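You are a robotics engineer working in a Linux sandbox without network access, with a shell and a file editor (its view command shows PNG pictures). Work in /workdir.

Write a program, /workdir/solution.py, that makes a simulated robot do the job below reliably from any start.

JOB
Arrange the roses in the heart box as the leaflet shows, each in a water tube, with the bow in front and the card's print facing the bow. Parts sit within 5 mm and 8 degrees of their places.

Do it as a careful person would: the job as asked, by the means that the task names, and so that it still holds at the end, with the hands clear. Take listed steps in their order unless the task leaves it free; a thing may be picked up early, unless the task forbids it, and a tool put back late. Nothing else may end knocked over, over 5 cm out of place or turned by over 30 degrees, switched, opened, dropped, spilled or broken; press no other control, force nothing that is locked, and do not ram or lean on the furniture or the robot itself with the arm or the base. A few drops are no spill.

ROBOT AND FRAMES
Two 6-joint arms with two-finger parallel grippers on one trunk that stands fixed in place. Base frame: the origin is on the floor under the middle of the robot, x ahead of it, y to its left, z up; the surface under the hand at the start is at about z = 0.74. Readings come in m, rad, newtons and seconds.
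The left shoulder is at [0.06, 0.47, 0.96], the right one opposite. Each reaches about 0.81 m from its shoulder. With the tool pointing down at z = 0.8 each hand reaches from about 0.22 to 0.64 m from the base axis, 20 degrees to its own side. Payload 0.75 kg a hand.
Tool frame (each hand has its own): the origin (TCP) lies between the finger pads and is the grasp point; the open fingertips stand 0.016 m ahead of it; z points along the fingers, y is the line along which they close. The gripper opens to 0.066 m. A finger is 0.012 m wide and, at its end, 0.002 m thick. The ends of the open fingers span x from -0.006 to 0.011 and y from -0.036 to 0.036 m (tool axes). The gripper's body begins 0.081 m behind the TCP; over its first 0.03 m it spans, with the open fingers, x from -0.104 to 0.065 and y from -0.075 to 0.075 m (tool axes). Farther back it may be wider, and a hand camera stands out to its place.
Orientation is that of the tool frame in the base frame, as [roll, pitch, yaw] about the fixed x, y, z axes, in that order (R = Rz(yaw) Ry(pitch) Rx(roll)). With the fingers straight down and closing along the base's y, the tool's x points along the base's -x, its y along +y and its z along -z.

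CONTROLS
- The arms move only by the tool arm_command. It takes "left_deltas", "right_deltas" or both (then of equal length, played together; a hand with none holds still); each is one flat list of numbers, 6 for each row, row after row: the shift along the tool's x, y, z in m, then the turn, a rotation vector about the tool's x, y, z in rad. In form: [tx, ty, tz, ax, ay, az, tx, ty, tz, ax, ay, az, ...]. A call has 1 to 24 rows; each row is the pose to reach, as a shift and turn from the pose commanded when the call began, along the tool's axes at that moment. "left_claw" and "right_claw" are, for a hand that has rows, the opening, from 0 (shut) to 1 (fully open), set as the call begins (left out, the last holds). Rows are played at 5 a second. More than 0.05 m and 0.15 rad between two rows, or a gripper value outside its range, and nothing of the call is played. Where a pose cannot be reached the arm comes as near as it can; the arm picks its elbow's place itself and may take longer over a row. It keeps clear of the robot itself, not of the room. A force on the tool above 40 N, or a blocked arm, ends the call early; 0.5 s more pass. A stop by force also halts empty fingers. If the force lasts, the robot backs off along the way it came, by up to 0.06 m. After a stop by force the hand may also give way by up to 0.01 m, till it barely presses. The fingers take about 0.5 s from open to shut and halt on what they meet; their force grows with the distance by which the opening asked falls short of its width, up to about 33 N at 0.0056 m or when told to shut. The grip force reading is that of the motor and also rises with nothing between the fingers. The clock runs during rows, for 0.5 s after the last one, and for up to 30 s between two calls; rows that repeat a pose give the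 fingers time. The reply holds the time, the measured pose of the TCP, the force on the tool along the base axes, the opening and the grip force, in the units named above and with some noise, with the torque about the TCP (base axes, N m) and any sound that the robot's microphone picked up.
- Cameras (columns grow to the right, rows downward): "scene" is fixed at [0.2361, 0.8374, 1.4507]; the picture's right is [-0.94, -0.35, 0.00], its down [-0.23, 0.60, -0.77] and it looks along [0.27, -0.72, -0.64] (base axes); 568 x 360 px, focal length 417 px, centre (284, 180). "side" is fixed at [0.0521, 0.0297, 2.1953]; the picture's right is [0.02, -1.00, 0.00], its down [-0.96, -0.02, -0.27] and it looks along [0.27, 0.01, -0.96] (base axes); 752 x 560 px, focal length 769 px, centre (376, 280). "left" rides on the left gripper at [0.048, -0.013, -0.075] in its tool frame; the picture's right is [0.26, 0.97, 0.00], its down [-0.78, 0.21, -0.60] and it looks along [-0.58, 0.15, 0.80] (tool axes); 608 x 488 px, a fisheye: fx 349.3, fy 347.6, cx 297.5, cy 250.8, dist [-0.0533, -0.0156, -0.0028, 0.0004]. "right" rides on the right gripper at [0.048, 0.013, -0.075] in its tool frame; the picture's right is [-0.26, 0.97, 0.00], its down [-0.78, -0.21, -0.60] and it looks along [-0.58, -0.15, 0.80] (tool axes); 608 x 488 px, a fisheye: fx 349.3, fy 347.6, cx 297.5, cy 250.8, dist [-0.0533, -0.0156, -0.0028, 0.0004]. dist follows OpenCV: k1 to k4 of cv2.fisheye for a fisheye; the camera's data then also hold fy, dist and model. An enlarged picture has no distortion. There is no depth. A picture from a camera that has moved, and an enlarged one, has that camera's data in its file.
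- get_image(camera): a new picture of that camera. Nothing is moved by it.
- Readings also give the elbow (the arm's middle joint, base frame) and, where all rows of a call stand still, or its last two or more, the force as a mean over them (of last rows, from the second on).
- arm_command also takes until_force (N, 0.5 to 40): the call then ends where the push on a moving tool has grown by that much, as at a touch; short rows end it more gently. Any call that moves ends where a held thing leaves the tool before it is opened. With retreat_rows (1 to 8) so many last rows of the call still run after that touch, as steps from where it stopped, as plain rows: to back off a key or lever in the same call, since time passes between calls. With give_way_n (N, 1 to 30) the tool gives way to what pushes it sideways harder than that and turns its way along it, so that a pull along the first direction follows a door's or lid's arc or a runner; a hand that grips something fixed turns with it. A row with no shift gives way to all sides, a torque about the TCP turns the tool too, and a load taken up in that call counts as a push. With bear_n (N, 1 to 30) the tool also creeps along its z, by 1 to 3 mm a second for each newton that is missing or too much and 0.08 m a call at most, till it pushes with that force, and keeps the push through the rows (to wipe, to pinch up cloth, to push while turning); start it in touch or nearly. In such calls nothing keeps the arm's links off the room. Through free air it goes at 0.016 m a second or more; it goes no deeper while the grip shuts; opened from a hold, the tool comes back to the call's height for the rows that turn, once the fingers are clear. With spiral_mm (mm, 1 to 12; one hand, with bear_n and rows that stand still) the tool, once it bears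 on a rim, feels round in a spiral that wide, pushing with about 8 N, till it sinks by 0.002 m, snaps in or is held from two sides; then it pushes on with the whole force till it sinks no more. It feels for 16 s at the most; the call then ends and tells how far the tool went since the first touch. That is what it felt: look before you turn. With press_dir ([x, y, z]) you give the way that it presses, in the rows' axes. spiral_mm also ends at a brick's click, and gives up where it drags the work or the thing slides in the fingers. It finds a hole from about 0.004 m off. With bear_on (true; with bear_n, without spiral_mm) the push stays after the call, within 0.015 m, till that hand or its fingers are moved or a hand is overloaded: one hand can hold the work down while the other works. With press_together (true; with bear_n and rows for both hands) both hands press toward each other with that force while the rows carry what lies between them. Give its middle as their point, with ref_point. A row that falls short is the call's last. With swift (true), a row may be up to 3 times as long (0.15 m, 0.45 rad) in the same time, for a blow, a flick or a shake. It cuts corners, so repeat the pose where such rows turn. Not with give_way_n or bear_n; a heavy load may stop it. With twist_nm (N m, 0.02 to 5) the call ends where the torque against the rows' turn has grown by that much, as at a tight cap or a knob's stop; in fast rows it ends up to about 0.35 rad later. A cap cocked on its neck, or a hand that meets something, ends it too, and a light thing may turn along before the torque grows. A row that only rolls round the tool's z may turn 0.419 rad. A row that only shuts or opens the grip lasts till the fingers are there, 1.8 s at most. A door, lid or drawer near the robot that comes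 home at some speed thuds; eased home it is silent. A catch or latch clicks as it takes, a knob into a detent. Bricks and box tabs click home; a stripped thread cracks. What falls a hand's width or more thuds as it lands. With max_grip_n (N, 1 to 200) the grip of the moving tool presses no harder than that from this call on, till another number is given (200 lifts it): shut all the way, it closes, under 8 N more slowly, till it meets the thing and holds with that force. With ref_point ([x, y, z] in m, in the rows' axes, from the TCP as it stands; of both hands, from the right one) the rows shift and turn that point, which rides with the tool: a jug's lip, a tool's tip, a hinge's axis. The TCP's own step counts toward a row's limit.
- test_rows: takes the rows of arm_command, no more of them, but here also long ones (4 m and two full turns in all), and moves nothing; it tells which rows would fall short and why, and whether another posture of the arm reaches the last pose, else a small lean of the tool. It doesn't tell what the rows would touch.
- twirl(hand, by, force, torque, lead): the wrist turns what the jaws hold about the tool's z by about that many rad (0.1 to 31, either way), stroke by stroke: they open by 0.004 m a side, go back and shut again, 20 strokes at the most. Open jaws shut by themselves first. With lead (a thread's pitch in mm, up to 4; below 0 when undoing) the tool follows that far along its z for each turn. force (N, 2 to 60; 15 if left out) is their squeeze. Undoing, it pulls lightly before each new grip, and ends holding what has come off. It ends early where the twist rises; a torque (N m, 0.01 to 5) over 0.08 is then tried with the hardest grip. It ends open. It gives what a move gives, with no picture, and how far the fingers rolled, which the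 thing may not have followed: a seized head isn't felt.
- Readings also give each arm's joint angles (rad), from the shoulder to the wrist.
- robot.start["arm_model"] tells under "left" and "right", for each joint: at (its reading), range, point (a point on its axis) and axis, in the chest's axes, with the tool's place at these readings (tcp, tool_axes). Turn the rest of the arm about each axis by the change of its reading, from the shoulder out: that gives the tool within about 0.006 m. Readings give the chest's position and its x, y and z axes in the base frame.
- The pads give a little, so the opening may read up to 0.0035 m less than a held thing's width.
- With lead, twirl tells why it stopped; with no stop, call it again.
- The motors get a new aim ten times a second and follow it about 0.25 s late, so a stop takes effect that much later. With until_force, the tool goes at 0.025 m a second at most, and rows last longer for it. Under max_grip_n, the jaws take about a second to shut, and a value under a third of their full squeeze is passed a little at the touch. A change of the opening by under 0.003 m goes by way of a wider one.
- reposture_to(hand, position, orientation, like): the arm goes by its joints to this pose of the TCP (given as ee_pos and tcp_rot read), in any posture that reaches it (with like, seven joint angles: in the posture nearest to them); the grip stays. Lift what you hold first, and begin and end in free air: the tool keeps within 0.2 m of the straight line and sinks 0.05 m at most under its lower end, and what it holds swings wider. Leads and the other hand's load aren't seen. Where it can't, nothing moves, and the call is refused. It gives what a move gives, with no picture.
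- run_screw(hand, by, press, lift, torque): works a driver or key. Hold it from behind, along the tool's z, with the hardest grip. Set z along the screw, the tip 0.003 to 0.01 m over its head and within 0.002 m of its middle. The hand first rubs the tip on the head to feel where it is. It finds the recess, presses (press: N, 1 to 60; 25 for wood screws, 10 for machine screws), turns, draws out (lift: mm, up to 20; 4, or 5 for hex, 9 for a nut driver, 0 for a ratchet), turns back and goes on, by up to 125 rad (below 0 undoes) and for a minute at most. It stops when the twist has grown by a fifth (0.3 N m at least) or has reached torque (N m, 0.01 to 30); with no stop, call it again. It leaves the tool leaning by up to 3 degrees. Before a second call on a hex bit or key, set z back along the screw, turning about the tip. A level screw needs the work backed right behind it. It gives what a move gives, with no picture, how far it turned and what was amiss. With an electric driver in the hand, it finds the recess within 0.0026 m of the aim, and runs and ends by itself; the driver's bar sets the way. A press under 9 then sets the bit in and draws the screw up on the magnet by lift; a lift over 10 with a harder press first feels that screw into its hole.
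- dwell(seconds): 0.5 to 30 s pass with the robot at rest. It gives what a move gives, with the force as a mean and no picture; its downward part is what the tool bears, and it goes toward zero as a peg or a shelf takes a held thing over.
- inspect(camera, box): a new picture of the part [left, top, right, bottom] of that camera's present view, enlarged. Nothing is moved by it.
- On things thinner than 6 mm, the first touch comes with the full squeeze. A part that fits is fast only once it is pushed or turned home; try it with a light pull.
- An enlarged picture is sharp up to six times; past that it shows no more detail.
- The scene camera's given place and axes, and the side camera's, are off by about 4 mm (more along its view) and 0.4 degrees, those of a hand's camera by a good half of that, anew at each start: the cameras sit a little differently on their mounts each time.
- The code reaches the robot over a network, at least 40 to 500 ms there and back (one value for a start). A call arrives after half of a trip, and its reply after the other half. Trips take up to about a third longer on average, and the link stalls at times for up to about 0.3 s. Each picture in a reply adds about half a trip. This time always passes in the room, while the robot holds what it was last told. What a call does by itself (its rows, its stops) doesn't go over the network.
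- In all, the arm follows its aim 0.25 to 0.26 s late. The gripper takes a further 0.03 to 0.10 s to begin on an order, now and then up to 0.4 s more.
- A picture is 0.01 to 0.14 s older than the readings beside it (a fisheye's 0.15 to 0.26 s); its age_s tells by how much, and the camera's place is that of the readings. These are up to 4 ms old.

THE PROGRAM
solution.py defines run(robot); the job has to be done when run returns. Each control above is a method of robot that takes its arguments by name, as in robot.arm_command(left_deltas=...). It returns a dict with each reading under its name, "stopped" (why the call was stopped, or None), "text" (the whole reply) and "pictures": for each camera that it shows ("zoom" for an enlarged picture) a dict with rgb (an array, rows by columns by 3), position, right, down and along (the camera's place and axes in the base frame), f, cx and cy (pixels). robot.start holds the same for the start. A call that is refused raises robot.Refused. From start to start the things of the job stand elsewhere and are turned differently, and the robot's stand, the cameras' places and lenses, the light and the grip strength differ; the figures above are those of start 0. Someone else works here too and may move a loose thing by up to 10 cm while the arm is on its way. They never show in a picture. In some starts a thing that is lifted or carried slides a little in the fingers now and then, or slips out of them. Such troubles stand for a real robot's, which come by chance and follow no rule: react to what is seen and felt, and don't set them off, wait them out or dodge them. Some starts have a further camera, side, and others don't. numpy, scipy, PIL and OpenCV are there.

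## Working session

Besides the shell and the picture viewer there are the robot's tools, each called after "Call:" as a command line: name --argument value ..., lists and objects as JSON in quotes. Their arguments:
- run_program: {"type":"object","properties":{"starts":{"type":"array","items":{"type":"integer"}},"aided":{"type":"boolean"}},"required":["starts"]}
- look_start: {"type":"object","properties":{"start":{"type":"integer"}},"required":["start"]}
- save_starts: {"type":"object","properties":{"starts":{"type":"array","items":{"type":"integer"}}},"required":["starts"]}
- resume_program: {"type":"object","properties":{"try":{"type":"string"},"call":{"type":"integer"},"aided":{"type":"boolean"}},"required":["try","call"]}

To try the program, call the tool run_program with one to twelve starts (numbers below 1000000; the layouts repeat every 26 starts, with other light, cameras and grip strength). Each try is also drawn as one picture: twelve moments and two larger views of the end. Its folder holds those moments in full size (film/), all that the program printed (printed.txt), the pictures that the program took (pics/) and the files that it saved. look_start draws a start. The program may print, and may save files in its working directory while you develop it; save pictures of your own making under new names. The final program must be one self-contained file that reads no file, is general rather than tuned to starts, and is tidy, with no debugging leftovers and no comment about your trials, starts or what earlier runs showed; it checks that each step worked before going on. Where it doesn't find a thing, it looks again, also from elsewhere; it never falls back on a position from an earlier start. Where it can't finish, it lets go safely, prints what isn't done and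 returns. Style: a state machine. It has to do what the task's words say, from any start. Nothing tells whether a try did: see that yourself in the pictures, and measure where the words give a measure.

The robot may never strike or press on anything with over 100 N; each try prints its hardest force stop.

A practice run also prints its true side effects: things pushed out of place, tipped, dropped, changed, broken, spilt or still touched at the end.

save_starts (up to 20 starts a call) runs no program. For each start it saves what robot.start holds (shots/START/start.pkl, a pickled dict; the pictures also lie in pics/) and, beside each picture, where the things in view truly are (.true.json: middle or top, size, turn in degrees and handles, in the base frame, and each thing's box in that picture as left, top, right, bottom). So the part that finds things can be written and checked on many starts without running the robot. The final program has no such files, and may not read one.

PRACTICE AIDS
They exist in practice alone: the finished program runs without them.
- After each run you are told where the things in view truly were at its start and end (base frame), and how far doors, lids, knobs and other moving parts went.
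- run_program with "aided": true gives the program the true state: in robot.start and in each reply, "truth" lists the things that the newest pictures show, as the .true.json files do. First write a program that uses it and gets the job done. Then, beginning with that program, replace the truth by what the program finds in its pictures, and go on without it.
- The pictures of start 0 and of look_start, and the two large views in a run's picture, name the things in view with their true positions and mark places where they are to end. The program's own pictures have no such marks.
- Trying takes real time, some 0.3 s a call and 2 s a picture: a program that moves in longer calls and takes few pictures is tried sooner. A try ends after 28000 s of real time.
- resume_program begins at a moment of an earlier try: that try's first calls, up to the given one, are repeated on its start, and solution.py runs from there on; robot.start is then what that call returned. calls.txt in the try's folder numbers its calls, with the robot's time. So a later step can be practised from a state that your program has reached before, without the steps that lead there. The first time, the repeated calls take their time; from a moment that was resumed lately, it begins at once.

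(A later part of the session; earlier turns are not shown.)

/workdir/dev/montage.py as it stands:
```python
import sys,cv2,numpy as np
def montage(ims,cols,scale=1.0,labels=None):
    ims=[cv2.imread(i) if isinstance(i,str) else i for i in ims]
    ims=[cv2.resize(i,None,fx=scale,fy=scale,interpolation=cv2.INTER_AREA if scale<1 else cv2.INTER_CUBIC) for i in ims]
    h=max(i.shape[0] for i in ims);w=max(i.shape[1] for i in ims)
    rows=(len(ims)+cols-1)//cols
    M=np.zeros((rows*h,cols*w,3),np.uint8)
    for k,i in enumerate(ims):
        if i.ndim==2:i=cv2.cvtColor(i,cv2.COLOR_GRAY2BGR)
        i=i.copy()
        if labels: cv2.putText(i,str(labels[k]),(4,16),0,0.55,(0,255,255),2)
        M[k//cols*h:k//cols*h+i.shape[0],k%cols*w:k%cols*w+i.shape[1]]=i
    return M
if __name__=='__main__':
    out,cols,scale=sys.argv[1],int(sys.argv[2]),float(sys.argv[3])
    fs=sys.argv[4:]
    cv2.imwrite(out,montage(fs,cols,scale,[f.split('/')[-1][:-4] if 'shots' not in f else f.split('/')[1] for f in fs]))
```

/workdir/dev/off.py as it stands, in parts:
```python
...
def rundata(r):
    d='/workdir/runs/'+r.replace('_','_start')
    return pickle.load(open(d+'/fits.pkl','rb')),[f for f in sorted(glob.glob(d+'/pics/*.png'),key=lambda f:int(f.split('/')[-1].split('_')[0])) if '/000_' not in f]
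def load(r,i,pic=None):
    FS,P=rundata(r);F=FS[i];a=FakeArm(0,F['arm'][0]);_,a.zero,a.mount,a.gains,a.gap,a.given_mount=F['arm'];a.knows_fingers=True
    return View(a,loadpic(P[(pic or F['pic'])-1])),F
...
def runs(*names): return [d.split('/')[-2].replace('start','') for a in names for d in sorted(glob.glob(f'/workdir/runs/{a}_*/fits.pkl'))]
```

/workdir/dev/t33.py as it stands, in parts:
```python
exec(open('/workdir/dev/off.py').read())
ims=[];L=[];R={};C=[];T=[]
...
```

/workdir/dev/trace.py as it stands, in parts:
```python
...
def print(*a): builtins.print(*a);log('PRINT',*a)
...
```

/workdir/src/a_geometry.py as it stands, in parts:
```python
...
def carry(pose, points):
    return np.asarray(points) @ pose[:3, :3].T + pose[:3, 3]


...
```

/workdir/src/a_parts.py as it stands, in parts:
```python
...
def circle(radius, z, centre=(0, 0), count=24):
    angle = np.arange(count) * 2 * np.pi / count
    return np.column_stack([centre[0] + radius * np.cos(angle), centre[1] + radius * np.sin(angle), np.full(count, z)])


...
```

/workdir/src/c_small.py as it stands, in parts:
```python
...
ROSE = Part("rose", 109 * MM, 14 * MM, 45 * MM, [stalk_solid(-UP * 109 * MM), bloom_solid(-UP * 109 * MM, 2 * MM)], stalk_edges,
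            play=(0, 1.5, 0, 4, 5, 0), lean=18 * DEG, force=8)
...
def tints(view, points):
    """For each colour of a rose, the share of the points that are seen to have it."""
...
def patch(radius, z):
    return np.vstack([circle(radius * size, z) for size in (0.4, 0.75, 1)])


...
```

```bash
cd /workdir; cat src/f_job.py
```

```text
# ---------------------------------------------------------------- the job

# In the leaflet's order: colour, socket, and the hand's turn that keeps its fingers off the clip and the other blooms.
BOUQUET = [("white", 0, 0), ("pink", 1, 0), ("pink", 2, 0), ("red", 3, -45), ("red", 4, 45), ("red", 5, 0), ("red", 6, 0), ("red", 7, 0)]
TUBE_ORDER = [3, 4, 5, 6, 0, 1, 2, 7]
STATIONS = [(0.36, 0.46), (0.36, 0.32), (0.26, 0.24), (0.24, 0.10), (0.40, 0.14), (0.46, 0.28), (0.30, 0.0), (0.22, 0.38), (0.42, 0.60)]
BOX_OUTLINE = heart(70.5 * MM, 0, 12 * MM)
FOOTPRINTS = {"box": (0.115, 0.118), "tube rack": TUBE_RACK[:2], "pick block": PICK_BLOCK[:2] + (0, 12 * MM)}

# `place` is the mouth that the part goes into, in the box's frame; `take` is the state that fetches the part.
Step = namedtuple("Step", "name part seat place take colour", defaults=[None])


class Job:
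    """A state machine: each state does one thing, checks it and gives the next state; trouble leads to `recover`."""

    def __init__(self, robot):
        self.robot, self.left, self.right = robot, Hand(robot, "left"), Hand(robot, "right")
        self.at = {}
        self.view = self.relay = self.lent = None
        self.stock = list(TUBE_HOLES)
        self.done = []
        self.steps = [
            Step("the insert", INSERT, None, None, self.take_insert),
            *[Step(f"tube {number + 1}", TUBE, SOCKET, frame(SOCKETS[socket] + UP * SOCKET_RIM), self.take_tube)
              for number, socket in enumerate(TUBE_ORDER)],
            Step("the card holder", HOLDER, SQUARE, frame(CLEFT_SOCKET), self.take_holder),
            *[Step(f"rose {number + 1} ({colour})", ROSE, CAP, frame(SOCKETS[socket] + UP * CAP_TOP, UP * turn * DEG), self.take_rose, colour)
              for number, (colour, socket, turn) in enumerate(BOUQUET)],
            Step("the bow", BOW, SQUARE, frame(POINT_SOCKET, -UP * 90 * DEG), self.take_bow),
            Step("the card", CARD, SLOT, frame(CLEFT_SOCKET + UP * (HOLDER.length + HOLDER.top - SQUARE.depth), -UP * 90 * DEG), self.find_card)]

    @property
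    def step(self):
        return self.steps[0]

    def run(self):
        state, visits = self.survey, Counter()
        while state:
            visits[state, len(self.steps)] += 1
            try:
                state = state() if visits[state, len(self.steps)] <= 4 else None
            except (Trouble, self.robot.Refused):
                state = self.recover

    def advance(self):
        self.done.append(self.steps.pop(0))
        return self.step.take if self.steps else self.review

    def other(self, hand):
        return self.right if hand is self.left else self.left

    def use(self, hand):
        """Gives a hand the middle of the table."""
        self.other(hand).park()
        return hand

    def show(self, hand):
        """Has the other hand's camera measure how a part hangs whose tip is out of the hand's own picture."""
        watcher, point = self.other(self.use(hand)), np.array([0.42, 0.1 * hand.shoulder[1], 1.03])
        hand.travel(tool_pose(point, hand.bearing(point), 20 * DEG))
        views = [watcher.view_of(hand.part.ends(hand.held).mean(0), 0.3, tilt=30 * DEG, margin=90 * MM), hand.look()]
        fit = best_fit(lambda pose: [edges for view in views for edges in hand.part.edges(view, pose, 0)], hand.swings(60), slack(2, 0.5, 2, 3, 6, 0))
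        watcher.park()
        if fit.support < 0.45:
            raise Trouble(f"the {hand.part.name} is not to be seen in the fingers")
        hand.hold = inv(hand.pose) @ fit.pose

    def blooms(self):
        """The solids of the blooms that are in the box, in its frame."""
        return [bloom_solid(step.place[:3, 3] - UP * CAP.depth, 3 * MM) for step in self.done if step.part is ROSE]

    # ------------------------------------------------------------ looking

    def station_views(self, hand, stations):
        for x, y in stations:
            point = np.array([x, y * np.sign(hand.shoulder[1]), 1.06])
            hand.travel(tool_pose(point, hand.bearing(point) / 2), **({} if hand.part else hand.opening(hand.SPAN)))
            yield hand.look()

    def sweep(self, hand):
        views = list(self.station_views(hand, STATIONS[:5]))
        learn_camera(hand, views)
        return [view.again() for view in views]

    def search(self, hand, name, views=()):
        """Looks for a thing in the given pictures, then all over this hand's side of the table."""
        fits = [recognise(view, name, LOOSE) for view in views]
        more = (recognise(view, name, LOOSE) for view in self.station_views(hand, STATIONS[2:] + STATIONS[:2]))
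        for fit in chain(sorted(filter(None, fits), key=lambda fit: -fit.support ** 2 * fit.count), filter(None, more)):
            if self.confirm(hand, name, level(fit.pose), LOOSE):
                return self.at[name]
        raise Trouble(f"the {name} is not to be seen")

    def confirm(self, hand, name, place, slack=ON_TABLE, turn=0.0, shift=0.0):
        """Looks for a thing about a place, and notes where it is."""
        sight = SIGHTS[name]
        for _ in range(2):
            point = carry(place, sight.middle) + [0, shift, 0]
            self.view = hand.view_of(point, sight.distance + abs(shift), turn)
            fit = recognise(self.view, name, slack, place[:3, 3])
            if not fit:
                return False
            place, shift = level(fit.pose), 0.0
            if norm(carry(place, sight.middle) - point) < 0.05:
                self.at[name] = place
                return True
        return False

    def find(self, hand, name):
        """Looks for a thing about where it last was, from one side after another, and then everywhere."""
        if name in self.at:
            for turn, shift in ((0, 0), (20, 0.07), (-20, -0.07)):
                if self.confirm(hand, name, self.at[name], turn=turn * DEG, shift=shift):
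                    return self.at[name]
        return self.search(hand, name)

    def sightings(self, hand, name, stations):
        """Sees a thing in full from several sides."""
        for nearness, turn, tilt in stations:
            view = hand.view_of(carry(self.at[name], SIGHTS[name].middle), SIGHTS[name].distance * nearness, turn * DEG, tilt * DEG)
            fit = recognise(view, name, LOOSE)
            if fit and fit.support > 0.75:
                yield name, view, inv(view.tool) @ fit.pose

    # ------------------------------------------------------------ states

    def survey(self):
        left, right = self.left, self.right
        left.regain()
        right.regain()
        right.park()
        views = self.sweep(left)
        self.search(left, "box", views)
        self.search(left, "tubes", views)
        seen = list(self.sightings(left, "tubes", [(0.9, 30, 0), (0.7, 0, 15), (0.7, -35, -5)]))
        self.search(left, "pick block", views)
        self.search(left, "insert", views)
        seen += self.sightings(left, "insert", [(0.85, -30, 0), (0.7, 30, -5), (0.7, 0, 12)])
        left.park()
        self.search(right, "rose rack", self.sweep(right))
        seen += self.sightings(right, "tubes", [(0.9, -30, 0), (0.7, 0, 15), (0.7, 35, -5)])
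        right.park()
        misses = learn_joints([left, right], seen)
        if np.sqrt(np.mean(misses ** 2)) > 2.5:
            raise Trouble("the pictures of the table do not agree")
        self.at.update({name: level(view.again().tool @ local) for name, view, local in seen})
        self.at["tube rack"] = self.at["tubes"]
        return self.take_insert

    def take_insert(self):
        left = self.use(self.left)
        self.find(left, "pick block")
        box, insert = self.find(left, "box"), self.find(left, "insert")
        entry, middle = (raised(pose, INSERT.length) for pose in (self.dipped(box, BOX_RIM), insert))
        grasp = left.easiest_grasp(INSERT, [middle, entry], range(-30, 31, 10), range(10, 32, 3))
        if left.strain(middle @ grasp) < 0.8:
            self.lift_insert(grasp)
            return self.lay_insert
        places = [flat(box[0, 3] - x, box[1, 3] + y, yaw * DEG, middle[2, 3])
                  for x in np.arange(0.02, 0.15, 0.03) for y in np.arange(0.26, 0.47, 0.03) for yaw in (0, -50, 50)]
        place = min(places, key=lambda place: left.strain(place @ grasp) + 100 * max(20 * MM - self.room(place, "box", "pick block"), 0)
                    + 0.1 * norm(twist(inv(place) @ middle)) + abs(norm((place[:3, 3] - left.shoulder)[:2]) - 0.45))
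        self.lift_insert(left.easiest_grasp(INSERT, [middle, place], range(0, 360, 45), range(0, 41, 5)))
        left.travel(raised(place, 10 * MM - INSERT.length) @ inv(left.hold), speed=0.1)
        left.bring(level(place), speed=0.03, free=False)
        left.let_go(INSERT.opening, UP * 60 * MM)
        self.at["insert"] = level(place)
        return self.take_insert

    def lift_insert(self, grasp):
        left, insert = self.left, self.at["insert"]
        left.travel(raised(insert, INSERT.length + 60 * MM) @ grasp)
        view = left.look()
        fit = best_fit(lambda pose: insert_edges(view, pose), around(insert, 7 * MM), ON_TABLE)
        if fit.support < 0.75:
            raise Trouble("the insert is not where it was")
        left.take(INSERT, raised(fit.pose, INSERT.length), grasp, 0.05)
        left.hold = raised(left.hold, -INSERT.length)
        left.move(left.within_reach(shifted(left.pose, UP * 0.12)), speed=0.12)

    def room(self, place, *names):
        """How far a heart of the box's size at some place stays from the named things."""
        outline = carry(place, BOX_OUTLINE)
        return min(np.max(abs(carry(inv(self.at[name]), outline) - SIGHTS[name].middle)[:, :2] - FOOTPRINTS[name], axis=1).min() for name in names)

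    @staticmethod
    def dipped(box, height, back=0.0, dip=12 * DEG):
        """The insert over the box's floor with its point dipped, so that the box's corner guides it in."""
        return box @ frame((back - 0.09, 0, height), (0, -dip, 0)) @ frame((0.09, 0, 0))

    def lay_insert(self):
        left, box = self.left, self.at["box"]
        above = self.dipped(box, BOX_RIM + 25 * MM, 7 * MM) @ inv(left.hold)
        left.move(left.within_reach(at_height(above, left.pose[2, 3])), left.within_reach(above), speed=0.15)
        view = left.look()
        fit = fit_shape(lambda pose: socket_edges(view, pose), left.held, [3 * MM] * 3 + [3 * DEG] * 3)
        left.hold = inv(view.tool) @ fit.pose
        path = [self.dipped(box, BOX_RIM + z * MM, back * MM) for z, back in ((15, 7), (-8, 7), (-10, -2), (-48, -2))]
        left.move(*[left.within_reach(pose @ inv(left.hold)) for pose in path], speed=0.035, free=False)
        if left.held[2, 3] > path[-1][2, 3] + 12 * MM:
            raise Trouble("the insert does not go into the box")
        way = self.way_for_box()
        path = [self.dipped(pose, 32 * MM, dip=dip * DEG) @ inv(left.hold) for pose, dip in zip(way, (4, 0))]
        left.move(*map(left.within_reach, path), speed=0.07, free=False)
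        self.at["box"] = way[-1]
        left.bring(raised(way[-1], BOX_FLOOR + 6 * MM), speed=0.04, free=False)
        left.let_go(INSERT.opening, UP * 60 * MM)
        return self.check_insert

    def way_for_box(self):
        """The shortest free way along the table to where the left hand reaches every socket."""
        box, shoulder = self.at["box"], self.left.shoulder
        start = np.r_[box[:2, 3], heading(box[:, 0])]

        def room(place):
            return self.room(flat(*place), "tube rack", "pick block")

        def cost(corner, goal):
            tight = min(room(place) for place in np.vstack([np.linspace(start, corner, 12)[1:], np.linspace(corner, goal, 6)[1:]]))
            beyond = norm(goal[:2] + [0.035, -0.02] - shoulder[:2]) - 0.555
            return norm((goal - start)[:2]) + 20 * max(beyond, 0) + 100 * max(15 * MM - tight, 0) + 5 * max(30 * MM - room(goal), 0)

        ways = [(np.r_[start[0] - first, start[1] + side - near / 2, 0], np.r_[start[0] - near, start[1] + side, 0])
                for side in np.arange(0.04, 0.45, 0.02) for near in np.arange(0, 0.13, 0.015) for first in (0, near / 2)]
        return [flat(*place) for place in min(ways, key=lambda way: cost(*way))]

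    def check_insert(self):
        box = self.find(self.left, "box")
        view = self.left.view_of(carry(box, (-0.02, 0, 0.04)), 0.2)
        fit = best_fit(lambda pose: socket_edges(view, pose), around(raised(box, BOX_FLOOR), 7 * MM), LOOSE / 2)
        if fit.support < 0.7 or fit.pose[2, 3] > TABLE + BOX_FLOOR + 5 * MM or fit.pose[2, 2] < np.cos(3 * DEG):
            raise Trouble("the insert does not lie flat in the box")
        self.at["box"] = level(fit.pose)
        return self.advance()

    def take_tube(self):
        left = self.left
        if not self.stock:
            raise Trouble("no tube is left in the rack")
        tube = left.facing(carry(self.at["tube rack"], self.stock.pop(0) + UP * TUBE.length))
        left.approach(TUBE, tube, TUBE.grasp())
        left.take(TUBE, left.examine(TUBE, tube, 20 * MM), TUBE.grasp(), 26 * MM)
        return self.set_part

    def set_part(self):
        step, box = self.step, self.at["box"]
        mouth = self.use(self.left).seat(box @ step.place, step.seat, [carry(box, bloom) for bloom in self.blooms()])
        self.at["box"] = mouth @ inv(step.place)
        return self.check_part

    def check_part(self):
        if not self.seated():
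            raise Trouble(f"{self.step.name} is not in its place")
        return self.advance()

    def seated(self):
        """Whether the step's part, which the left hand is just above, sits in its place; one that stands proud is pushed home."""
        left, (_, part, seat, place, _, colour) = self.left, self.step
        home = raised(self.at["box"] @ place, part.length - seat.depth)
        if colour:
            return shows_rose(left.look(ROSE.ends(home, seat.depth), 40 * MM), home, colour, seat.depth)
        for pressed in range(2):
            if pressed or part in (BOW, CARD):
                left.travel(left.vantage(home[:3, 3], 0.18, -left.bearing(home[:3, 3]), 20 * DEG), **left.opening(left.SPAN))
            rise = left.height_over(part, home, seat.depth)
            if rise is None or rise < 8 * MM:
                return rise is not None
            left.press(part, home, rise)
        return False

    def take_holder(self):
        left = self.left
        holder = self.find(left, "pick block") @ frame(HOLDER_HOLE + UP * HOLDER.length)
        left.approach(HOLDER, holder, HOLDER.grasp())
        left.take(HOLDER, left.examine(HOLDER, holder, 28 * MM), HOLDER.grasp(), 36 * MM)
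        return self.set_part

    def take_rose(self):
        right, colour = self.use(self.right), self.step.colour
        rack = self.find(right, "rose rack")
        roses = [right.facing(head) for head in carry(rack, ROSE_HOLES + UP * ROSE.length)]
        roses = [rose for rose in roses if tints(self.view, carry(rose, patch(12 * MM, 7 * MM)))[colour] > 0.55]
        for rose in sorted(roses, key=lambda rose: norm(rose[:3, 3] - right.shoulder)):
            grasp = min((ROSE.grasp(lean=lean * DEG) for lean in range(18, 50, 4)),
                        key=lambda grasp: right.strain(raised(rose, 15 * MM) @ grasp) + self.plan_relay(grasp)[0])
            right.approach(ROSE, rose, grasp)
            if shows_rose(right.look(ROSE.ends(rose, 40 * MM), 40 * MM), rose, colour, 40 * MM):
                right.take(ROSE, rose, grasp, 46 * MM)
                return self.pass_rose
        raise Trouble(f"no {colour} rose is to be seen")

    def plan_relay(self, grasp):
        """The hole and lean in the tube rack that suit both hands best: their strain, the mouth, and the right hand's slant."""
        mouths = [self.at["tube rack"] @ flat(*hole[:2], angle * DEG, TUBE_RACK[2]) for hole in TUBE_HOLES for angle in (-135, -45, 135)]
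        mouths, plans = [mouth for mouth in mouths if leaning(mouth)[0, 3] > DECK_FRONT + 45 * MM], []
        for mouth in sorted(mouths, key=lambda mouth: max(norm(mouth[:3, 3] - hand.shoulder) for hand in (self.left, self.right)))[:12]:
            taking, _ = self.left.easiest_turn(raised(leaning(mouth), 35 * MM), ROSE.grasp(), (0, -60, 60))
            for tilt in (24, 32, 16):
                slant = frame(turn=(0, tilt * DEG, 0))
                giving, turn = self.right.easiest_turn(raised(mouth @ slant, ROSE.length + 25 * MM), grasp, (0, -40, 40, 140, 180, 220))
                plans.append((giving + taking + 0.1 * (tilt != 24), mouth, spun(slant, turn)))
        return min(plans, key=lambda plan: plan[0])

    def pass_rose(self):
        """Stands the rose in the emptied tube rack, which both hands reach."""
        right = self.use(self.right)
        if not right.sees_tip:
            self.show(right)
            self.find(right, "tube rack")
        _, mouth, slant = self.plan_relay(inv(right.hold))
        self.relay = right.seat(mouth, RACK_HOLE, slant=slant)
        return self.take_over_rose

    def take_over_rose(self):
        left, mouth = self.use(self.left), self.relay
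        rose = leaning(mouth)
        solids = [carry(rose, solid) for solid in ROSE.body]
        sides = [rose @ tool_pose(-UP * 50 * MM, turn * DEG, tilt * DEG) @ left.standoff(0.2) for turn in (-90, -55, 55, 90) for tilt in (15, 25)]
        left.travel(min(sides, key=left.strain), **left.opening(left.SPAN))
        view = left.look(ROSE.ends(rose), 40 * MM)
        mouth = find_mouth(view, mouth, RACK_HOLE, solids)
        lean = None if mouth is None else find_lean(view, mouth)
        if lean is None:
            raise Trouble("the rose does not stand where it was put")
        _, turn = left.easiest_turn(raised(leaning(mouth, lean), 35 * MM), ROSE.grasp(), range(-60, 61, 15))
        left.approach(ROSE, spun(leaning(mouth, lean), turn), ROSE.grasp())
        closer = find_mouth(left.look([mouth[:3, 3]], 30 * MM), mouth, RACK_HOLE, solids)
        left.take(ROSE, spun(leaning(mouth if closer is None else closer, lean), turn), ROSE.grasp(), 32 * MM)
        self.relay = None
        return self.set_part

    def take_bow(self):
        left = self.left
        bow = spun(self.find(left, "pick block") @ frame(BOW_HOLE + UP * BOW.length), -90 * DEG)
        left.approach(BOW, bow, BOW.grasp())
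        left.take(BOW, left.examine(BOW, bow, 28 * MM), BOW.grasp(), 36 * MM)
        return self.set_part

    def find_card(self):
        """Notes the card's pose, with its print on the side of -y."""
        right = self.use(self.right)
        card = raised(self.find(right, "card block"), CARD_MIDDLE)
        right.travel(right.vantage(card[:3, 3], 0.18, heading(card[:, 1]) - right.bearing(card[:3, 3]), 15 * DEG))
        card = right.examine(CARD, card, 12 * MM)
        self.at["card"] = card if shows_print(right.look(carry(card, CARD_SOLID)), card) else spun(card, np.pi)
        return self.take_card

    def take_card(self):
        left, card = self.left, self.at["card"]
        poses = [raised(card, 20 * MM), raised(self.at["box"] @ self.step.place, CARD.length + SLOT.hover)]
        grasp = left.easiest_grasp(CARD, poses, [0], range(15, 51, 5), np.array([-12, 0, 16]) * MM)
        if left.strain(poses[0] @ grasp) > 0.8 and not self.lent:
            return self.lend_stand
        self.use(left).approach(CARD, card, grasp)
        left.take(CARD, left.examine(CARD, card, 12 * MM), grasp, 25 * MM)
        return self.set_part

    def lend_stand(self):
        """Stands the card with its block on the tube rack, where the left hand can take it with the print the right way."""
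        places = [self.left.facing(carry(self.at["tube rack"], (0, y * MM, TUBE_RACK[2]))) for y in (-45, 0, 45)]
        place = min(places, key=lambda place: max(norm(place[:3, 3] - hand.shoulder) for hand in (self.left, self.right)))
        home = level(self.at["card"])
        self.carry_stand(home, place)
        self.lent, self.at["card"] = (place, home), raised(place, CARD_MIDDLE)
        return self.take_card

    def carry_stand(self, *places):
        right, (start, end) = self.use(self.right), (raised(place, STAND.length) for place in places)
        grasp = right.easiest_grasp(STAND, [start, end], (0, 180), range(0, 36, 5))
        right.travel(raised(start, 70 * MM) @ grasp, **right.opening(STAND.opening))
        right.take(STAND, start, grasp, 10 * MM)
        right.bring(at_height(start, TABLE + 65 * MM), at_height(end, TABLE + 65 * MM), raised(end, 10 * MM), speed=0.1)
        right.bring(raised(end, -MM), speed=0.02, free=False)
        right.let_go(STAND.opening, UP * 70 * MM)

    def review(self):
        if self.lent:
            self.carry_stand(*self.lent)
            self.lent = None
        left = self.use(self.left)
        self.find(left, "box")
        left.park()

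    def recover(self):
        """Finds out where the step's part and its place now are, and goes on from there."""
        left, right, step = self.left, self.right, self.step
        left.withdraw()
        right.withdraw()
        if "tube rack" not in self.at:
            return self.survey
        if step.part is INSERT:
            return self.lay_insert if left.part else self.take_insert
        if right.part:
            self.find(self.use(right), "tube rack")
            return self.pass_rose
        self.find(self.use(left), "box")
        if left.part:
            return self.set_part
        if self.relay is not None:
            before = self.at["tube rack"]
            self.relay = self.find(left, "tube rack") @ inv(before) @ self.relay
            return self.take_over_rose
        if step.part is TUBE:
            rack = self.find(left, "tube rack")
            self.stock = [hole for hole in TUBE_HOLES
                          if sample(self.view.green, self.view.project(carry(rack, circle(6 * MM, 73 * MM) + hole))).mean() > 0.5]
        return step.take


def run(robot):
    Job(robot).run()
```

```bash
cd /workdir; cat dev/off.py dev/trace.py dev/h1.py dev/resume.py dev/mk.sh dev/ed.py dev/tr.sh dev/lg.sh; nproc; free -g
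```

```text
import json,glob,pickle,sys,os
sys.path.insert(0,'/workdir/dev')
from montage import montage
for _f in sorted(glob.glob('/workdir/src/*.py')): exec(compile(open(_f).read(),_f,'exec'))
np.set_printoptions(suppress=True,linewidth=170,precision=2)
def loadpic(f):
    d=json.load(open(f[:-4]+'.json'));d['rgb']=cv2.imread(f)[:,:,::-1].copy();return d
def readpose(r,h): return frame(r[h+'_ee_pos'],Rotation.from_euler('xyz',r[h+'_tcp_rot']).as_rotvec())
import types
def FakeArm(start,name):
    a=Arm(types.SimpleNamespace(start=pickle.load(open(f'/workdir/shots/{start%26}/start.pkl','rb'))),name);a.gap=.066;return a
def draw(view,edges,pose,k=2,img=None,col=(0,255,255),gamma=.7):
    if img is None: img=cv2.resize((255*(view.raw[:,:,::-1]/255)**gamma).astype(np.uint8),None,fx=k,fy=k,interpolation=cv2.INTER_CUBIC)
    for e in edges:
        if hasattr(e,'points') and e.view is not view: continue
        P=e.points if hasattr(e,'points') else e
        for u in view.project(carry(pose,P)):
            if abs(u).max()<5e3: cv2.circle(img,tuple(int(x) for x in ((u+.5)*k-.5)*8),8 if k>1 else 6,col,-1,cv2.LINE_AA,3)
    return img
def crop(img,view,P,k,pad=20,size=None):
    u=view.project(P);a=np.clip(u.min(0)-pad,0,view.size-10);b=np.clip(u.max(0)+pad,a+5,view.size)
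    c=img[int(a[1]*k):int(b[1]*k),int(a[0]*k):int(b[0]*k)]
    if size: f=size/max(c.shape[:2]);c=cv2.resize(c,None,fx=f,fy=f,interpolation=cv2.INTER_AREA if f<1 else cv2.INTER_CUBIC)
    return c
def vv(T): return twist(T)*np.r_[[1e3]*3,[1/DEG]*3]
def dataset(start,run='008'):
    d=f'/workdir/runs/{run}_start{start}';tags=json.load(open(d+'/tags.json'));fs=[f for f in sorted(glob.glob(d+'/pics/*.png')) if '/000_' not in f]
    return [(t,f.split('_')[-1][:-4],f) for t,f in zip(tags,fs)],json.load(open(d+'/truth.json'))
S8=(0,2,8,10,11,12,16,19)
def calarm(s,n):
    a=FakeArm(s,n);a.zero,a.mount,a.gains=pickle.load(open('/workdir/out/cal2.pkl','rb'))[s][n];a.knows_fingers=True;return a
def truthposes(tr):
    tu=np.array([t['centre'] for t in tr if 'water' in t['name']]);K=(tu[3]+tu[4])/2
    H=lambda t:flat(*t['centre'][:2],(t['yaw']+90)*DEG)@frame((.0365,0,0))
    return dict(tubes=flat(*K[:2],heading(tu[3]-tu[0])+np.pi/2),box=H(tr[0]),insert=H(tr[1]))
def ls(build,x0,reach,n=3):
    x=np.array(x0,float)
    for it in range(n):
        ms=[]
        for e,pose in build(x):
            u=e.view.project(carry(pose,e.points));keep=np.all((u>3)&(u<e.view.size-4),1)&(sample(e.view.clear,u)>.9)
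            e2,f,w=match_edges(e,pose,reach/(it+1),True);ms.append((keep,e2.normals,f,w))
        r=least_squares(lambda y:np.concatenate([np.sum((e.view.project(carry(p,e.points[k]))-f)*N,1)*w for (e,p),(k,N,f,w) in zip(build(y),ms)]+[(y-x0)*.1]),x,loss='cauchy',f_scale=.5,max_nfev=12);x=r.x
    return x
import functools
@functools.lru_cache(None)
def rundata(r):
    d='/workdir/runs/'+r.replace('_','_start')
    return pickle.load(open(d+'/fits.pkl','rb')),[f for f in sorted(glob.glob(d+'/pics/*.png'),key=lambda f:int(f.split('/')[-1].split('_')[0])) if '/000_' not in f]
def load(r,i,pic=None):
    FS,P=rundata(r);F=FS[i];a=FakeArm(0,F['arm'][0]);_,a.zero,a.mount,a.gains,a.gap,a.given_mount=F['arm'];a.knows_fingers=True
    return View(a,loadpic(P[(pic or F['pic'])-1])),F
def show(ims,cols=4,size=400,labels=None):
    o=[]
    for im in ims:
        if im.dtype!=np.uint8: im=np.clip(im*255,0,255).astype(np.uint8)
        if im.ndim==2: im=cv2.cvtColor(im,cv2.COLOR_GRAY2BGR)
        f=size/max(im.shape[:2]);o.append(cv2.resize(im,None,fx=f,fy=f,interpolation=cv2.INTER_AREA if f<1 else cv2.INTER_CUBIC))
    cv2.imwrite('/workdir/out/a.png',montage(o,min(cols,len(o)),1,labels or ['']*len(o)))
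def rectify(v,pose,ys,zs,k=5,grid=10):
    Y,Z=np.meshgrid(np.arange(ys[1],ys[0],-1/k),np.arange(zs[1],zs[0],-1/k));im=sample(v.raw,v.project(carry(pose,np.dstack([0*Y,Y,Z])*MM)))[:,:,::-1].copy()
    for y in range(-200,200,grid):
        for z in range(-200,200,grid): cv2.circle(im,(int((ys[1]-y)*k),int((zs[1]-z)*k)),2 if y and z%50 else 3,(255,0,255),-1)
    return im
def loadcal(r,i,pic=None):
    "with the run's final calibration"
    v,F=load(r,i,pic);A=[G['arm'] for G in rundata(r)[0] if G['arm'][0]==F['arm'][0]][-1];v.arm.zero=A[1];return v.again(),F
def runs(*names): return [d.split('/')[-2].replace('start','') for a in names for d in sorted(glob.glob(f'/workdir/runs/{a}_*/fits.pkl'))]

# ---- dev instrumentation (appended for practice runs only)
import builtins,json,traceback,pickle,sys,time
np.set_printoptions(suppress=True,linewidth=200,precision=1)
_f=open('log.txt','w');_S=dict(t=0,pic=0,truth=None,call=0);_FITS=[]
def log(*a): builtins.print(*a,file=_f,flush=True)
def print(*a): builtins.print(*a);log('PRINT',*a)
def vv(T): return twist(T)*np.r_[[1e3]*3,[1/DEG]*3]
def err(a,T): return np.r_[(a.pose-T)[:3,3]*1e3,twist(a.pose@inv(T))[3:]/DEG].round(1)
class _Robot:
    def __init__(s,r): s.r=r;s.start=r.start;s.Refused=r.Refused;s.seen={}
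    def __getattr__(s,k):
        def f(**kw):
            o=getattr(s.r,k)(**kw);_S['t']=o.get('time',_S['t']);_S['call']+=1
            for p in (o.get('pictures') or {}).values(): _S['pic']+=1;p['n']=_S['pic']
            if o.get('stopped'): log('  STOPPED call',_S['call'],o['stopped'][:120])
            for l in o.get('text','').split('\n'):
                if k in('arm_command','reposture_to') and l.strip() and not l.startswith(('left_','right_','time','chest')) and 'joints allow' not in l: log('  TEXT',_S['t'],l[:200])
            if o.get('truth'): _S['truth']=o['truth']
            return o
        return f
_fit=fit_shape
def fit_shape(shape,guess,*a,**k):
    F=_fit(shape,guess,*a,**k);E=shape(F.pose);v=E[0].view;fr=sys._getframe(1)
    while fr.f_code.co_name.startswith('<'): fr=fr.f_back
    who=fr.f_code.co_name
    if who in('learn_camera','best_fit') or (who=='recognise' and F.support<.45): return F
    return _rec(F,E,guess,who+' '+str(fr.f_locals.get('name','')))
def _rec(F,E,guess,who):
    v=E[0].view
    _FITS.append(dict(who=who,pic=v.picture.get('n'),px=np.vstack([v.project(carry(F.pose,e.points)) for e in E if e.view is v]).astype('f4'),support=F.support,guess=guess,pose=F.pose,arm=(v.arm.name,v.arm.zero,v.arm.mount,v.arm.gains,v.gap,v.arm.given_mount),state=_S.get('state')))
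    log('    fit#%d'%(len(_FITS)-1),who,'sup %.2f n %d'%(F.support,F.count),vv(inv(guess)@F.pose));return F
if 'best_fit' in globals():
    _best=best_fit
    def best_fit(shape,guesses,*a,**k):
        guesses=list(guesses);F=_best(shape,guesses,*a,**k);return _rec(F,shape(F.pose),guesses[0],sys._getframe(1).f_code.co_name)
_bc=shows_rose
def shows_rose(view,P,col,hid):
    c=_bc(view,P,col,hid)
    _rec(Fit(P,tints(view,carry(P,patch(.018,.007)))[col],100*sum(tints(view,carry(P,patch(.007,hid-ROSE.length))).values()),0),[Edges(view,0,circle(.025,.005),0)],P,'bloom %s'%col)
    return c
def _wrap(cls,name,after):
    f=getattr(cls,name)
    def g(s,*a,**k):
        r=f(s,*a,**k);after(s,r,*a,**k);return r
    g.__name__=name;setattr(cls,name,g)
_wrap(Arm,'move',lambda s,r,*T,**k:(k.get('free',True) is False or norm(err(s,T[-1])[:3])>4) and log('    move',s.name,sys._getframe(3).f_code.co_name,err(s,T[-1]),'gap %.1f'%(s.gap*1e3)))
_wrap(Arm,'settle',lambda s,r,T,*a,**k:log('    settle',err(s,T)))
_wrap(Arm,'grip',lambda s,r,g,*a,**k:g==0 and log('    grip %.1f'%(s.gap*1e3)))
_wrap(Hand,'is_in',lambda s,r,*a:r or log('    NOT IN'))
_J=[]
_wrap(Arm,'play',lambda s,r,P,**k:_J.append((s.name,_S['t'],np.array([s.joints(p) for p in P[-3:]]),s.joints(s.read),getattr(getattr(s,'part',0),'name',None),sys._getframe(2).f_locals.get('free'),r)))
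_lj=learn_joints
def learn_joints(arms,S):
    m=_lj(arms,S);log('  zero',[a.zero/DEG for a in arms],'rms',np.sqrt((m**2).mean(0)),len(S));return m
import io
_ST={}
class _P(pickle.Pickler):
    def persistent_id(s,o):
        if isinstance(o,_Robot): return 'robot'
        if isinstance(o,Step): return 'step:'+o.name
        if isinstance(o,np.ndarray) and o.shape==(488,608,3): return 'rgb'
        if isinstance(o,(Part,type,type(log))):
            for k,v in globals().items():
                if v is o: return k
def _dump(o):
    b=io.BytesIO();_P(b).dump({k:(('hand',vars(v)) if isinstance(v,Hand) else v) for k,v in vars(o).items()});return b.getvalue()
_init=Job.__init__
def _restore(job,robot,b):
    global Hand
    H=Hand;Hand=lambda *a:None;_init(job,robot);Hand=H;steps={s.name:s for s in job.steps}
    class U(pickle.Unpickler):
        def persistent_load(s,k): return robot if k=='robot' else steps[k[5:]] if k[:5]=='step:' else np.zeros((488,608,3),'u1') if k=='rgb' else globals()[k]
    for k,v in U(io.BytesIO(b)).load().items():
        if type(v) is tuple and v and type(v[0]) is str and v[0]=='hand': h=Hand.__new__(Hand);vars(h).update(v[1]);v=h
        setattr(job,k,v)
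def _state(name):
    f=getattr(Job,name)
    def g(s):
        _S['state']=name;log('STATE',name,s.steps[0].name if s.steps else '','t=%.0f'%_S['t'],'call',_S['call'],'cpu %.0f'%time.process_time())
        _ST[_S['call']]=name,_dump(s);pickle.dump(_ST,open('states.pkl','wb'))
        try: r=f(s)
        except Trouble as t: log('  TROUBLE',t);raise
        finally: pickle.dump(_FITS,open('fits.pkl','wb'));pickle.dump(_J,open('joints.pkl','wb'))
        return HOOK(s,name,r)
    g.__name__=name;setattr(Job,name,g)
def HOOK(job,name,r): return r
for _n in list(vars(Job)):
    if _n in('survey','find_card') or _n.split('_')[0] in('take','set','lend','check','recover','lay','pass','rescue','review'): _state(_n)
def truthlog(robot,*w,cam='scene'):
    for t in robot.get_image(camera=cam).get('truth') or []:
        if any(k in t['name'] for k in w): log('  TRUTH',t['name'],t['centre'],t['yaw'],t['tilt'],t['foot_top_z'])
_run=run
def run(robot):
    try: _run(_Robot(robot));log('END t=%.0f'%_S['t'])
    except Exception: log('CRASH',traceback.format_exc()[-700:])
    pickle.dump(_FITS,open('fits.pkl','wb'))
_T=[]
def _tlog(reply):
    for t in reply.get('truth') or []:
        if not any(o['name']==t['name'] and norm(np.subtract(o['centre'],t['centre']))<.003 for o in _T):
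            _T.append(t);log('  TRUTH',t['name'],t['centre'],t['yaw'],t['tilt'],t['foot_top_z'])
def HOOK(job,name,r):
    if name in('survey','take_insert','check_insert','check_part','pass_rose','recover','review'):
        if not _T: _T.extend(job.robot.start.get('truth') or [])
        if not _T: return r
        if name=='check_part' and job.done[-1].part not in(TUBE,ROSE): _tlog(job.robot.inspect(camera='left',box=[270,70,350,150]))
        else: _tlog(job.robot.get_image(camera='side' if 'side' in job.robot.start['pictures'] else 'scene'))
    return r
"""resume.py RUN_START CALL [state] -> dev/_resume.py"""
import sys,pickle,base64,zlib
S=pickle.load(open('/workdir/runs/'+sys.argv[1].replace('_','_start',1)+'/states.pkl','rb'));c=int(sys.argv[2]);n,b=S[c]
if len(sys.argv)>3: n=sys.argv[3]
open('/workdir/dev/_resume.py','w').write(f'''
import base64,zlib
_S['call']={c}
Job.__init__=lambda s,r:_restore(s,r,zlib.decompress(base64.b64decode({base64.b64encode(zlib.compress(b))!r})))
Job.survey=Job.{n}
''')
#!/bin/bash
# usage: mk.sh [extra files]
cd /workdir; for f in src/*.py; do cat $f; echo; echo; done > solution.py; for f in "$@"; do cat $f; done >> solution.py; python3 -m py_compile solution.py
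def sub(p,*pairs):
    p='/workdir/'+p;s=open(p).read()
    for a,b in zip(pairs[::2],pairs[1::2]):
        assert s.count(a)==1,(p,s.count(a),a);s=s.replace(a,b)
    open(p,'w').write(s)
def cut(p,a,b,new):
    "replace from a up to (not including) b"
    p='/workdir/'+p;s=open(p).read();assert s.count(a)==1,(p,s.count(a),a);i=s.index(a);j=s.index(b,i+1) if b else len(s)
    open(p,'w').write(s[:i]+new+s[j:])
#!/bin/bash
# tr.sh RUN : troubles per start
for d in /workdir/runs/$1_start*; do echo "== ${d##*start}"; awk '/^STATE/{s=$0; sub(/^STATE /,"",s); sub(/ cpu.*/,"",s)} /TROUBLE|STOPPED|CRASH|PRINT|^END|Error/{print s " |" $0} /TEXT/{print s " |" substr($0,1,110)}' $d/log.txt | sed -E 's/ +/ /g' | cut -c1-190 | head -${2:-14}; done
#!/bin/bash
# lg.sh RUN START [from-pattern] [n]
f=/workdir/runs/$1_start$2/log.txt
if [ -n "$3" ]; then awk -v p="$3" 'f||$0~p{f=1;print}' $f; else cat $f; fi | grep -v "^ *[~^]\|joints allow" | sed -E 's/ +/ /g; s/\[ /[/g; s/ \]/]/g; s/\. / /g; s/\.\]/]/; s/ -?0 -?0 -?0\]/]/' | cut -c1-170 | head -${4:-60}
2
               total        used        free      shared  buff/cache   available
Mem:               3           0           3           0           0           3
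Swap:              0           0           0
```

```bash
cd /workdir; dev/tr.sh 017 30 | cut -c1-150; cat > dev/t35.py <<'E'
exec(open('/workdir/dev/off.py').read())
for r in runs('017'):
    FS,P=rundata(r)
    for i,F in enumerate(FS):
        if F['who'].startswith('bloom'):
            v,_=load(r,i);col=F['who'].split()[1];hid=.04 if F['state']=='take_rose' else .069
            t=tints(v,carry(F['pose'],patch(.018,.007)))
            line=np.array([[x,y,z] for z in np.arange(hid-ROSE.length,hid-ROSE.length+.012,.002) for x,y,_ in np.vstack([circle(.003,0,count=6),circle(.006,0,count=12)])])
            f=tints(v,carry(F['pose'],line))
            print(r,i,F['state'][:5],col,' '.join('%s%.2f'%(k[0],x) for k,x in t.items()),'| foot',' '.join('%s%.2f'%(k[0],x) for k,x in f.items()))
E
python3 dev/t35.py | awk 'NR<200' | cut -c1-110 | head -90
```

```text
== 11
take_insert the insert t=97 call 72 | STOPPED call 83 stopped in row 6 (left hand): the held thing left the tool; the commanded pose is now the measur
take_insert the insert t=97 call 72 | TEXT 117.5 stopped in row 6 (left hand): the held thing left the tool; the commanded pose is now the measure
take_insert the insert t=97 call 72 | TROUBLE the insert left the fingers
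check_part rose 7 (red) t=809 call 538 | TROUBLE rose 7 (red) is not in its place
set_part rose 7 (red) t=866 call 575 | TROUBLE the rose sits wrong in the fingers
set_part rose 7 (red) t=879 call 584 | TROUBLE the rose sits wrong in the fingers
set_part rose 7 (red) t=888 call 593 | TROUBLE the rose sits wrong in the fingers
recover rose 7 (red) t=891 call 595 |END t=898
== 34
take_rose rose 3 (pink) t=536 call 326 | TROUBLE no pink rose is to be seen
take_rose rose 3 (pink) t=558 call 340 | TROUBLE no pink rose is to be seen
take_rose rose 3 (pink) t=579 call 354 | TROUBLE no pink rose is to be seen
take_rose rose 3 (pink) t=610 call 376 | TROUBLE no pink rose is to be seen
recover rose 3 (pink) t=619 call 381 |END t=632
== 37
take_rose rose 3 (pink) t=534 call 307 | TROUBLE no pink rose is to be seen
take_rose rose 3 (pink) t=556 call 321 | TROUBLE no pink rose is to be seen
take_rose rose 3 (pink) t=577 call 335 | TROUBLE no pink rose is to be seen
take_rose rose 3 (pink) t=598 call 349 | TROUBLE no pink rose is to be seen
recover rose 3 (pink) t=607 call 354 |END t=619
== 42
take_rose rose 1 (white) t=391 call 228 | TROUBLE no white rose is to be seen
take_rose rose 1 (white) t=416 call 244 | TROUBLE no white rose is to be seen
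take_rose rose 1 (white) t=442 call 260 | TROUBLE no white rose is to be seen
take_rose rose 1 (white) t=467 call 276 | TROUBLE no white rose is to be seen
recover rose 1 (white) t=480 call 283 |END t=492
== 52
take_rose rose 3 (pink) t=563 call 314 | TROUBLE no pink rose is to be seen
pass_rose rose 6 (red) t=856 call 465 | TROUBLE the rose does not go in
set_part rose 6 (red) t=944 call 516 | TROUBLE the rose sits wrong in the fingers
set_part rose 6 (red) t=958 call 525 | TROUBLE the rose sits wrong in the fingers
set_part rose 6 (red) t=971 call 534 | TROUBLE the rose sits wrong in the fingers
set_part rose 6 (red) t=984 call 543 | TROUBLE the rose sits wrong in the fingers
set_part rose 6 (red) t=984 call 543 |END t=988
== 54
take_rose rose 3 (pink) t=430 call 311 | TROUBLE no pink rose is to be seen
take_rose rose 3 (pink) t=449 call 325 | TROUBLE no pink rose is to be seen
take_rose rose 3 (pink) t=466 call 339 | TROUBLE no pink rose is to be seen
take_rose rose 3 (pink) t=483 call 353 | TROUBLE no pink rose is to be seen
recover rose 3 (pink) t=490 call 358 |END t=500
== 59
take_rose rose 8 (red) t=818 call 516 | TROUBLE no red rose is to be seen
take_bow the bow t=905 call 571 | TROUBLE the bow is not where it should be
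find_card the card t=956 call 608 | TROUBLE the card block is not to be seen
recover the card t=988 call 637 | TROUBLE the box is not to be seen
recover the card t=1023 call 668 | TROUBLE the box is not to be seen
recover the card t=1055 call 698 | TROUBLE the box is not to be seen
find_card the card t=1094 call 735 | TROUBLE the card block is not to be seen
find_card the card t=1094 call 735 |END t=1128
== 64
take_rose rose 1 (white) t=404 call 230 | TROUBLE no white rose is to be seen
take_rose rose 1 (white) t=433 call 246 | TROUBLE no white rose is to be seen
take_rose rose 1 (white) t=460 call 262 | TROUBLE no white rose is to be seen
take_rose rose 1 (white) t=488 call 278 | TROUBLE no white rose is to be seen
recover rose 1 (white) t=502 call 285 |END t=516
017_11 110 take_ white r0.00 p0.00 w1.00 s0.00 | foot r0.00 p0.00 w0.00 s0.26
017_11 120 check white r0.00 p0.03 w0.96 s0.00 | foot r0.00 p0.00 w1.00 s0.00
017_11 122 take_ pink r0.12 p0.85 w0.03 s0.00 | foot r0.00 p0.28 w0.04 s0.06
017_11 132 check pink r0.03 p0.97 w0.00 s0.00 | foot r0.32 p0.68 w0.00 s0.00
017_11 134 take_ pink r0.06 p0.94 w0.00 s0.00 | foot r0.00 p0.00 w0.08 s0.22
017_11 144 check pink r0.06 p0.90 w0.04 s0.00 | foot r0.33 p0.61 w0.06 s0.00
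017_11 146 take_ red r1.00 p0.00 w0.00 s0.00 | foot r0.02 p0.02 w0.07 s0.19
017_11 156 check red r1.00 p0.00 w0.00 s0.00 | foot r0.95 p0.05 w0.00 s0.00
017_11 158 take_ red r1.00 p0.00 w0.00 s0.00 | foot r0.00 p0.00 w0.00 s0.26
017_11 168 check red r0.94 p0.04 w0.00 s0.00 | foot r0.98 p0.01 w0.00 s0.00
017_11 170 take_ red r0.99 p0.01 w0.00 s0.00 | foot r0.56 p0.04 w0.00 s0.02
017_11 180 check red r1.00 p0.00 w0.00 s0.00 | foot r1.00 p0.00 w0.00 s0.00
017_11 182 take_ red r0.96 p0.04 w0.00 s0.00 | foot r0.02 p0.01 w0.03 s0.26
017_11 191 check red r0.54 p0.31 w0.15 s0.00 | foot r0.99 p0.01 w0.00 s0.00
017_11 194 take_ red r0.99 p0.01 w0.00 s0.00 | foot r0.00 p0.00 w0.04 s0.25
017_34 99 take_ white r0.00 p0.01 w0.96 s0.00 | foot r0.00 p0.00 w0.02 s0.26
017_34 109 check white r0.00 p0.00 w1.00 s0.00 | foot r0.00 p0.00 w1.00 s0.00
017_34 111 take_ pink r0.03 p0.97 w0.00 s0.00 | foot r0.00 p0.65 w0.00 s0.00
017_34 121 check pink r0.04 p0.96 w0.00 s0.00 | foot r0.07 p0.87 w0.01 s0.00
017_34 123 take_ pink r0.01 p0.94 w0.04 s0.00 | foot r0.00 p0.00 w0.02 s0.17
017_34 126 take_ pink r0.03 p0.94 w0.03 s0.00 | foot r0.00 p0.00 w0.01 s0.18
017_34 129 take_ pink r0.01 p0.94 w0.04 s0.00 | foot r0.00 p0.00 w0.01 s0.17
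017_34 136 take_ pink r0.01 p0.94 w0.04 s0.00 | foot r0.00 p0.00 w0.02 s0.19
017_37 93 take_ white r0.00 p0.01 w0.99 s0.00 | foot r0.00 p0.00 w0.00 s0.25
017_37 103 check white r0.00 p0.01 w0.99 s0.00 | foot r0.00 p0.00 w1.00 s0.00
017_37 105 take_ pink r0.03 p0.96 w0.01 s0.00 | foot r0.00 p0.32 w0.01 s0.08
017_37 115 check pink r0.03 p0.79 w0.18 s0.00 | foot r0.33 p0.44 w0.23 s0.00
017_37 117 take_ pink r0.04 p0.96 w0.00 s0.00 | foot r0.00 p0.00 w0.05 s0.24
017_37 120 take_ pink r0.03 p0.97 w0.00 s0.00 | foot r0.00 p0.00 w0.06 s0.21
017_37 123 take_ pink r0.04 p0.96 w0.00 s0.00 | foot r0.00 p0.00 w0.08 s0.23
017_37 126 take_ pink r0.03 p0.97 w0.00 s0.00 | foot r0.00 p0.00 w0.04 s0.21
017_42 105 take_ white r0.00 p0.00 w0.65 s0.00 | foot r0.00 p0.00 w0.00 s0.00
017_42 106 take_ white r0.00 p0.00 w0.97 s0.00 | foot r0.00 p0.00 w0.00 s0.00
017_42 109 take_ white r0.00 p0.00 w0.69 s0.00 | foot r0.00 p0.00 w0.00 s0.00
017_42 110 take_ white r0.00 p0.00 w0.97 s0.00 | foot r0.00 p0.00 w0.00 s0.00
017_42 113 take_ white r0.00 p0.00 w0.68 s0.00 | foot r0.00 p0.00 w0.00 s0.00
017_42 114 take_ white r0.00 p0.00 w0.97 s0.00 | foot r0.00 p0.00 w0.00 s0.00
017_42 117 take_ white r0.00 p0.00 w0.68 s0.00 | foot r0.00 p0.00 w0.00 s0.00
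017_42 118 take_ white r0.00 p0.00 w0.97 s0.00 | foot r0.00 p0.00 w0.00 s0.00
017_52 101 take_ white r0.00 p0.01 w0.99 s0.00 | foot r0.00 p0.00 w0.06 s0.20
017_52 111 check white r0.00 p0.04 w0.96 s0.00 | foot r0.00 p0.00 w1.00 s0.00
017_52 113 take_ pink r0.15 p0.85 w0.00 s0.00 | foot r0.00 p0.62 w0.00 s0.00
017_52 126 check pink r0.00 p1.00 w0.00 s0.00 | foot r0.21 p0.79 w0.00 s0.00
017_52 128 take_ pink r0.07 p0.93 w0.00 s0.00 | foot r0.00 p0.05 w0.02 s0.12
017_52 131 take_ pink r0.06 p0.94 w0.00 s0.00 | foot r0.00 p0.00 w0.02 s0.13
017_52 144 check pink r0.07 p0.93 w0.00 s0.00 | foot r0.19 p0.81 w0.00 s0.00
017_52 146 take_ red r1.00 p0.00 w0.00 s0.00 | foot r0.00 p0.00 w0.01 s0.24
017_52 156 check red r1.00 p0.00 w0.00 s0.00 | foot r0.98 p0.02 w0.00 s0.00
017_52 158 take_ red r1.00 p0.00 w0.00 s0.00 | foot r0.00 p0.00 w0.06 s0.27
017_52 168 check red r0.92 p0.03 w0.00 s0.00 | foot r0.99 p0.00 w0.00 s0.00
017_52 170 take_ red r0.99 p0.01 w0.00 s0.00 | foot r0.22 p0.04 w0.03 s0.05
017_54 100 take_ white r0.00 p0.03 w0.97 s0.00 | foot r0.00 p0.00 w0.00 s0.25
017_54 110 check white r0.00 p0.03 w0.97 s0.00 | foot r0.00 p0.00 w0.94 s0.00
017_54 112 take_ pink r0.07 p0.90 w0.03 s0.00 | foot r0.00 p0.28 w0.00 s0.11
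017_54 122 check pink r0.11 p0.88 w0.01 s0.00 | foot r0.15 p0.83 w0.01 s0.00
017_54 124 take_ pink r0.11 p0.86 w0.03 s0.00 | foot r0.00 p0.00 w0.00 s0.14
017_54 127 take_ pink r0.11 p0.86 w0.03 s0.00 | foot r0.00 p0.00 w0.03 s0.09
017_54 130 take_ pink r0.08 p0.89 w0.03 s0.00 | foot r0.00 p0.00 w0.00 s0.18
017_54 133 take_ pink r0.06 p0.93 w0.01 s0.00 | foot r0.00 p0.00 w0.00 s0.16
017_59 100 take_ white r0.00 p0.01 w0.97 s0.00 | foot r0.00 p0.00 w0.00 s0.25
017_59 110 check white r0.00 p0.03 w0.97 s0.00 | foot r0.00 p0.00 w1.00 s0.00
017_59 112 take_ pink r0.10 p0.89 w0.01 s0.00 | foot r0.00 p0.88 w0.00 s0.00
017_59 122 check pink r0.06 p0.94 w0.00 s0.00 | foot r0.41 p0.59 w0.00 s0.00
017_59 124 take_ pink r0.17 p0.83 w0.00 s0.00 | foot r0.00 p0.06 w0.02 s0.15
017_59 134 check pink r0.01 p0.99 w0.00 s0.00 | foot r0.38 p0.62 w0.00 s0.00
017_59 136 take_ red r1.00 p0.00 w0.00 s0.00 | foot r0.00 p0.00 w0.06 s0.27
017_59 146 check red r1.00 p0.00 w0.00 s0.00 | foot r0.99 p0.01 w0.00 s0.00
017_59 148 take_ red r1.00 p0.00 w0.00 s0.00 | foot r0.00 p0.00 w0.06 s0.23
017_59 158 check red r1.00 p0.00 w0.00 s0.00 | foot r0.97 p0.03 w0.00 s0.00
017_59 160 take_ red r1.00 p0.00 w0.00 s0.00 | foot r0.02 p0.03 w0.04 s0.22
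017_59 170 check red r1.00 p0.00 w0.00 s0.00 | foot r1.00 p0.00 w0.00 s0.00
017_59 172 take_ red r1.00 p0.00 w0.00 s0.00 | foot r0.46 p0.06 w0.06 s0.06
017_59 182 check red r1.00 p0.00 w0.00 s0.00 | foot r0.99 p0.01 w0.00 s0.00
017_59 184 take_ red r1.00 p0.00 w0.00 s0.00 | foot r0.00 p0.00 w0.04 s0.12
017_59 187 take_ red r0.99 p0.01 w0.00 s0.00 | foot r0.00 p0.00 w0.00 s0.19
017_59 197 check red r1.00 p0.00 w0.00 s0.00 | foot r1.00 p0.00 w0.00 s0.00
017_64 98 take_ white r0.00 p0.01 w0.93 s0.00 | foot r0.00 p0.00 w0.00 s0.15
017_64 99 take_ white r0.21 p0.10 w0.69 s0.00 | foot r0.00 p0.00 w0.00 s0.00
017_64 102 take_ white r0.00 p0.01 w0.93 s0.00 | foot r0.00 p0.00 w0.03 s0.11
017_64 103 take_ white r0.07 p0.07 w0.86 s0.00 | foot r0.00 p0.01 w0.00 s0.00
017_64 106 take_ white r0.00 p0.01 w0.93 s0.00 | foot r0.00 p0.00 w0.03 s0.12
017_64 107 take_ white r0.07 p0.10 w0.83 s0.00 | foot r0.00 p0.02 w0.00 s0.00
017_64 110 take_ white r0.00 p0.01 w0.93 s0.00 | foot r0.00 p0.00 w0.03 s0.11
017_64 111 take_ white r0.00 p0.07 w0.93 s0.00 | foot r0.00 p0.03 w0.00 s0.00
```

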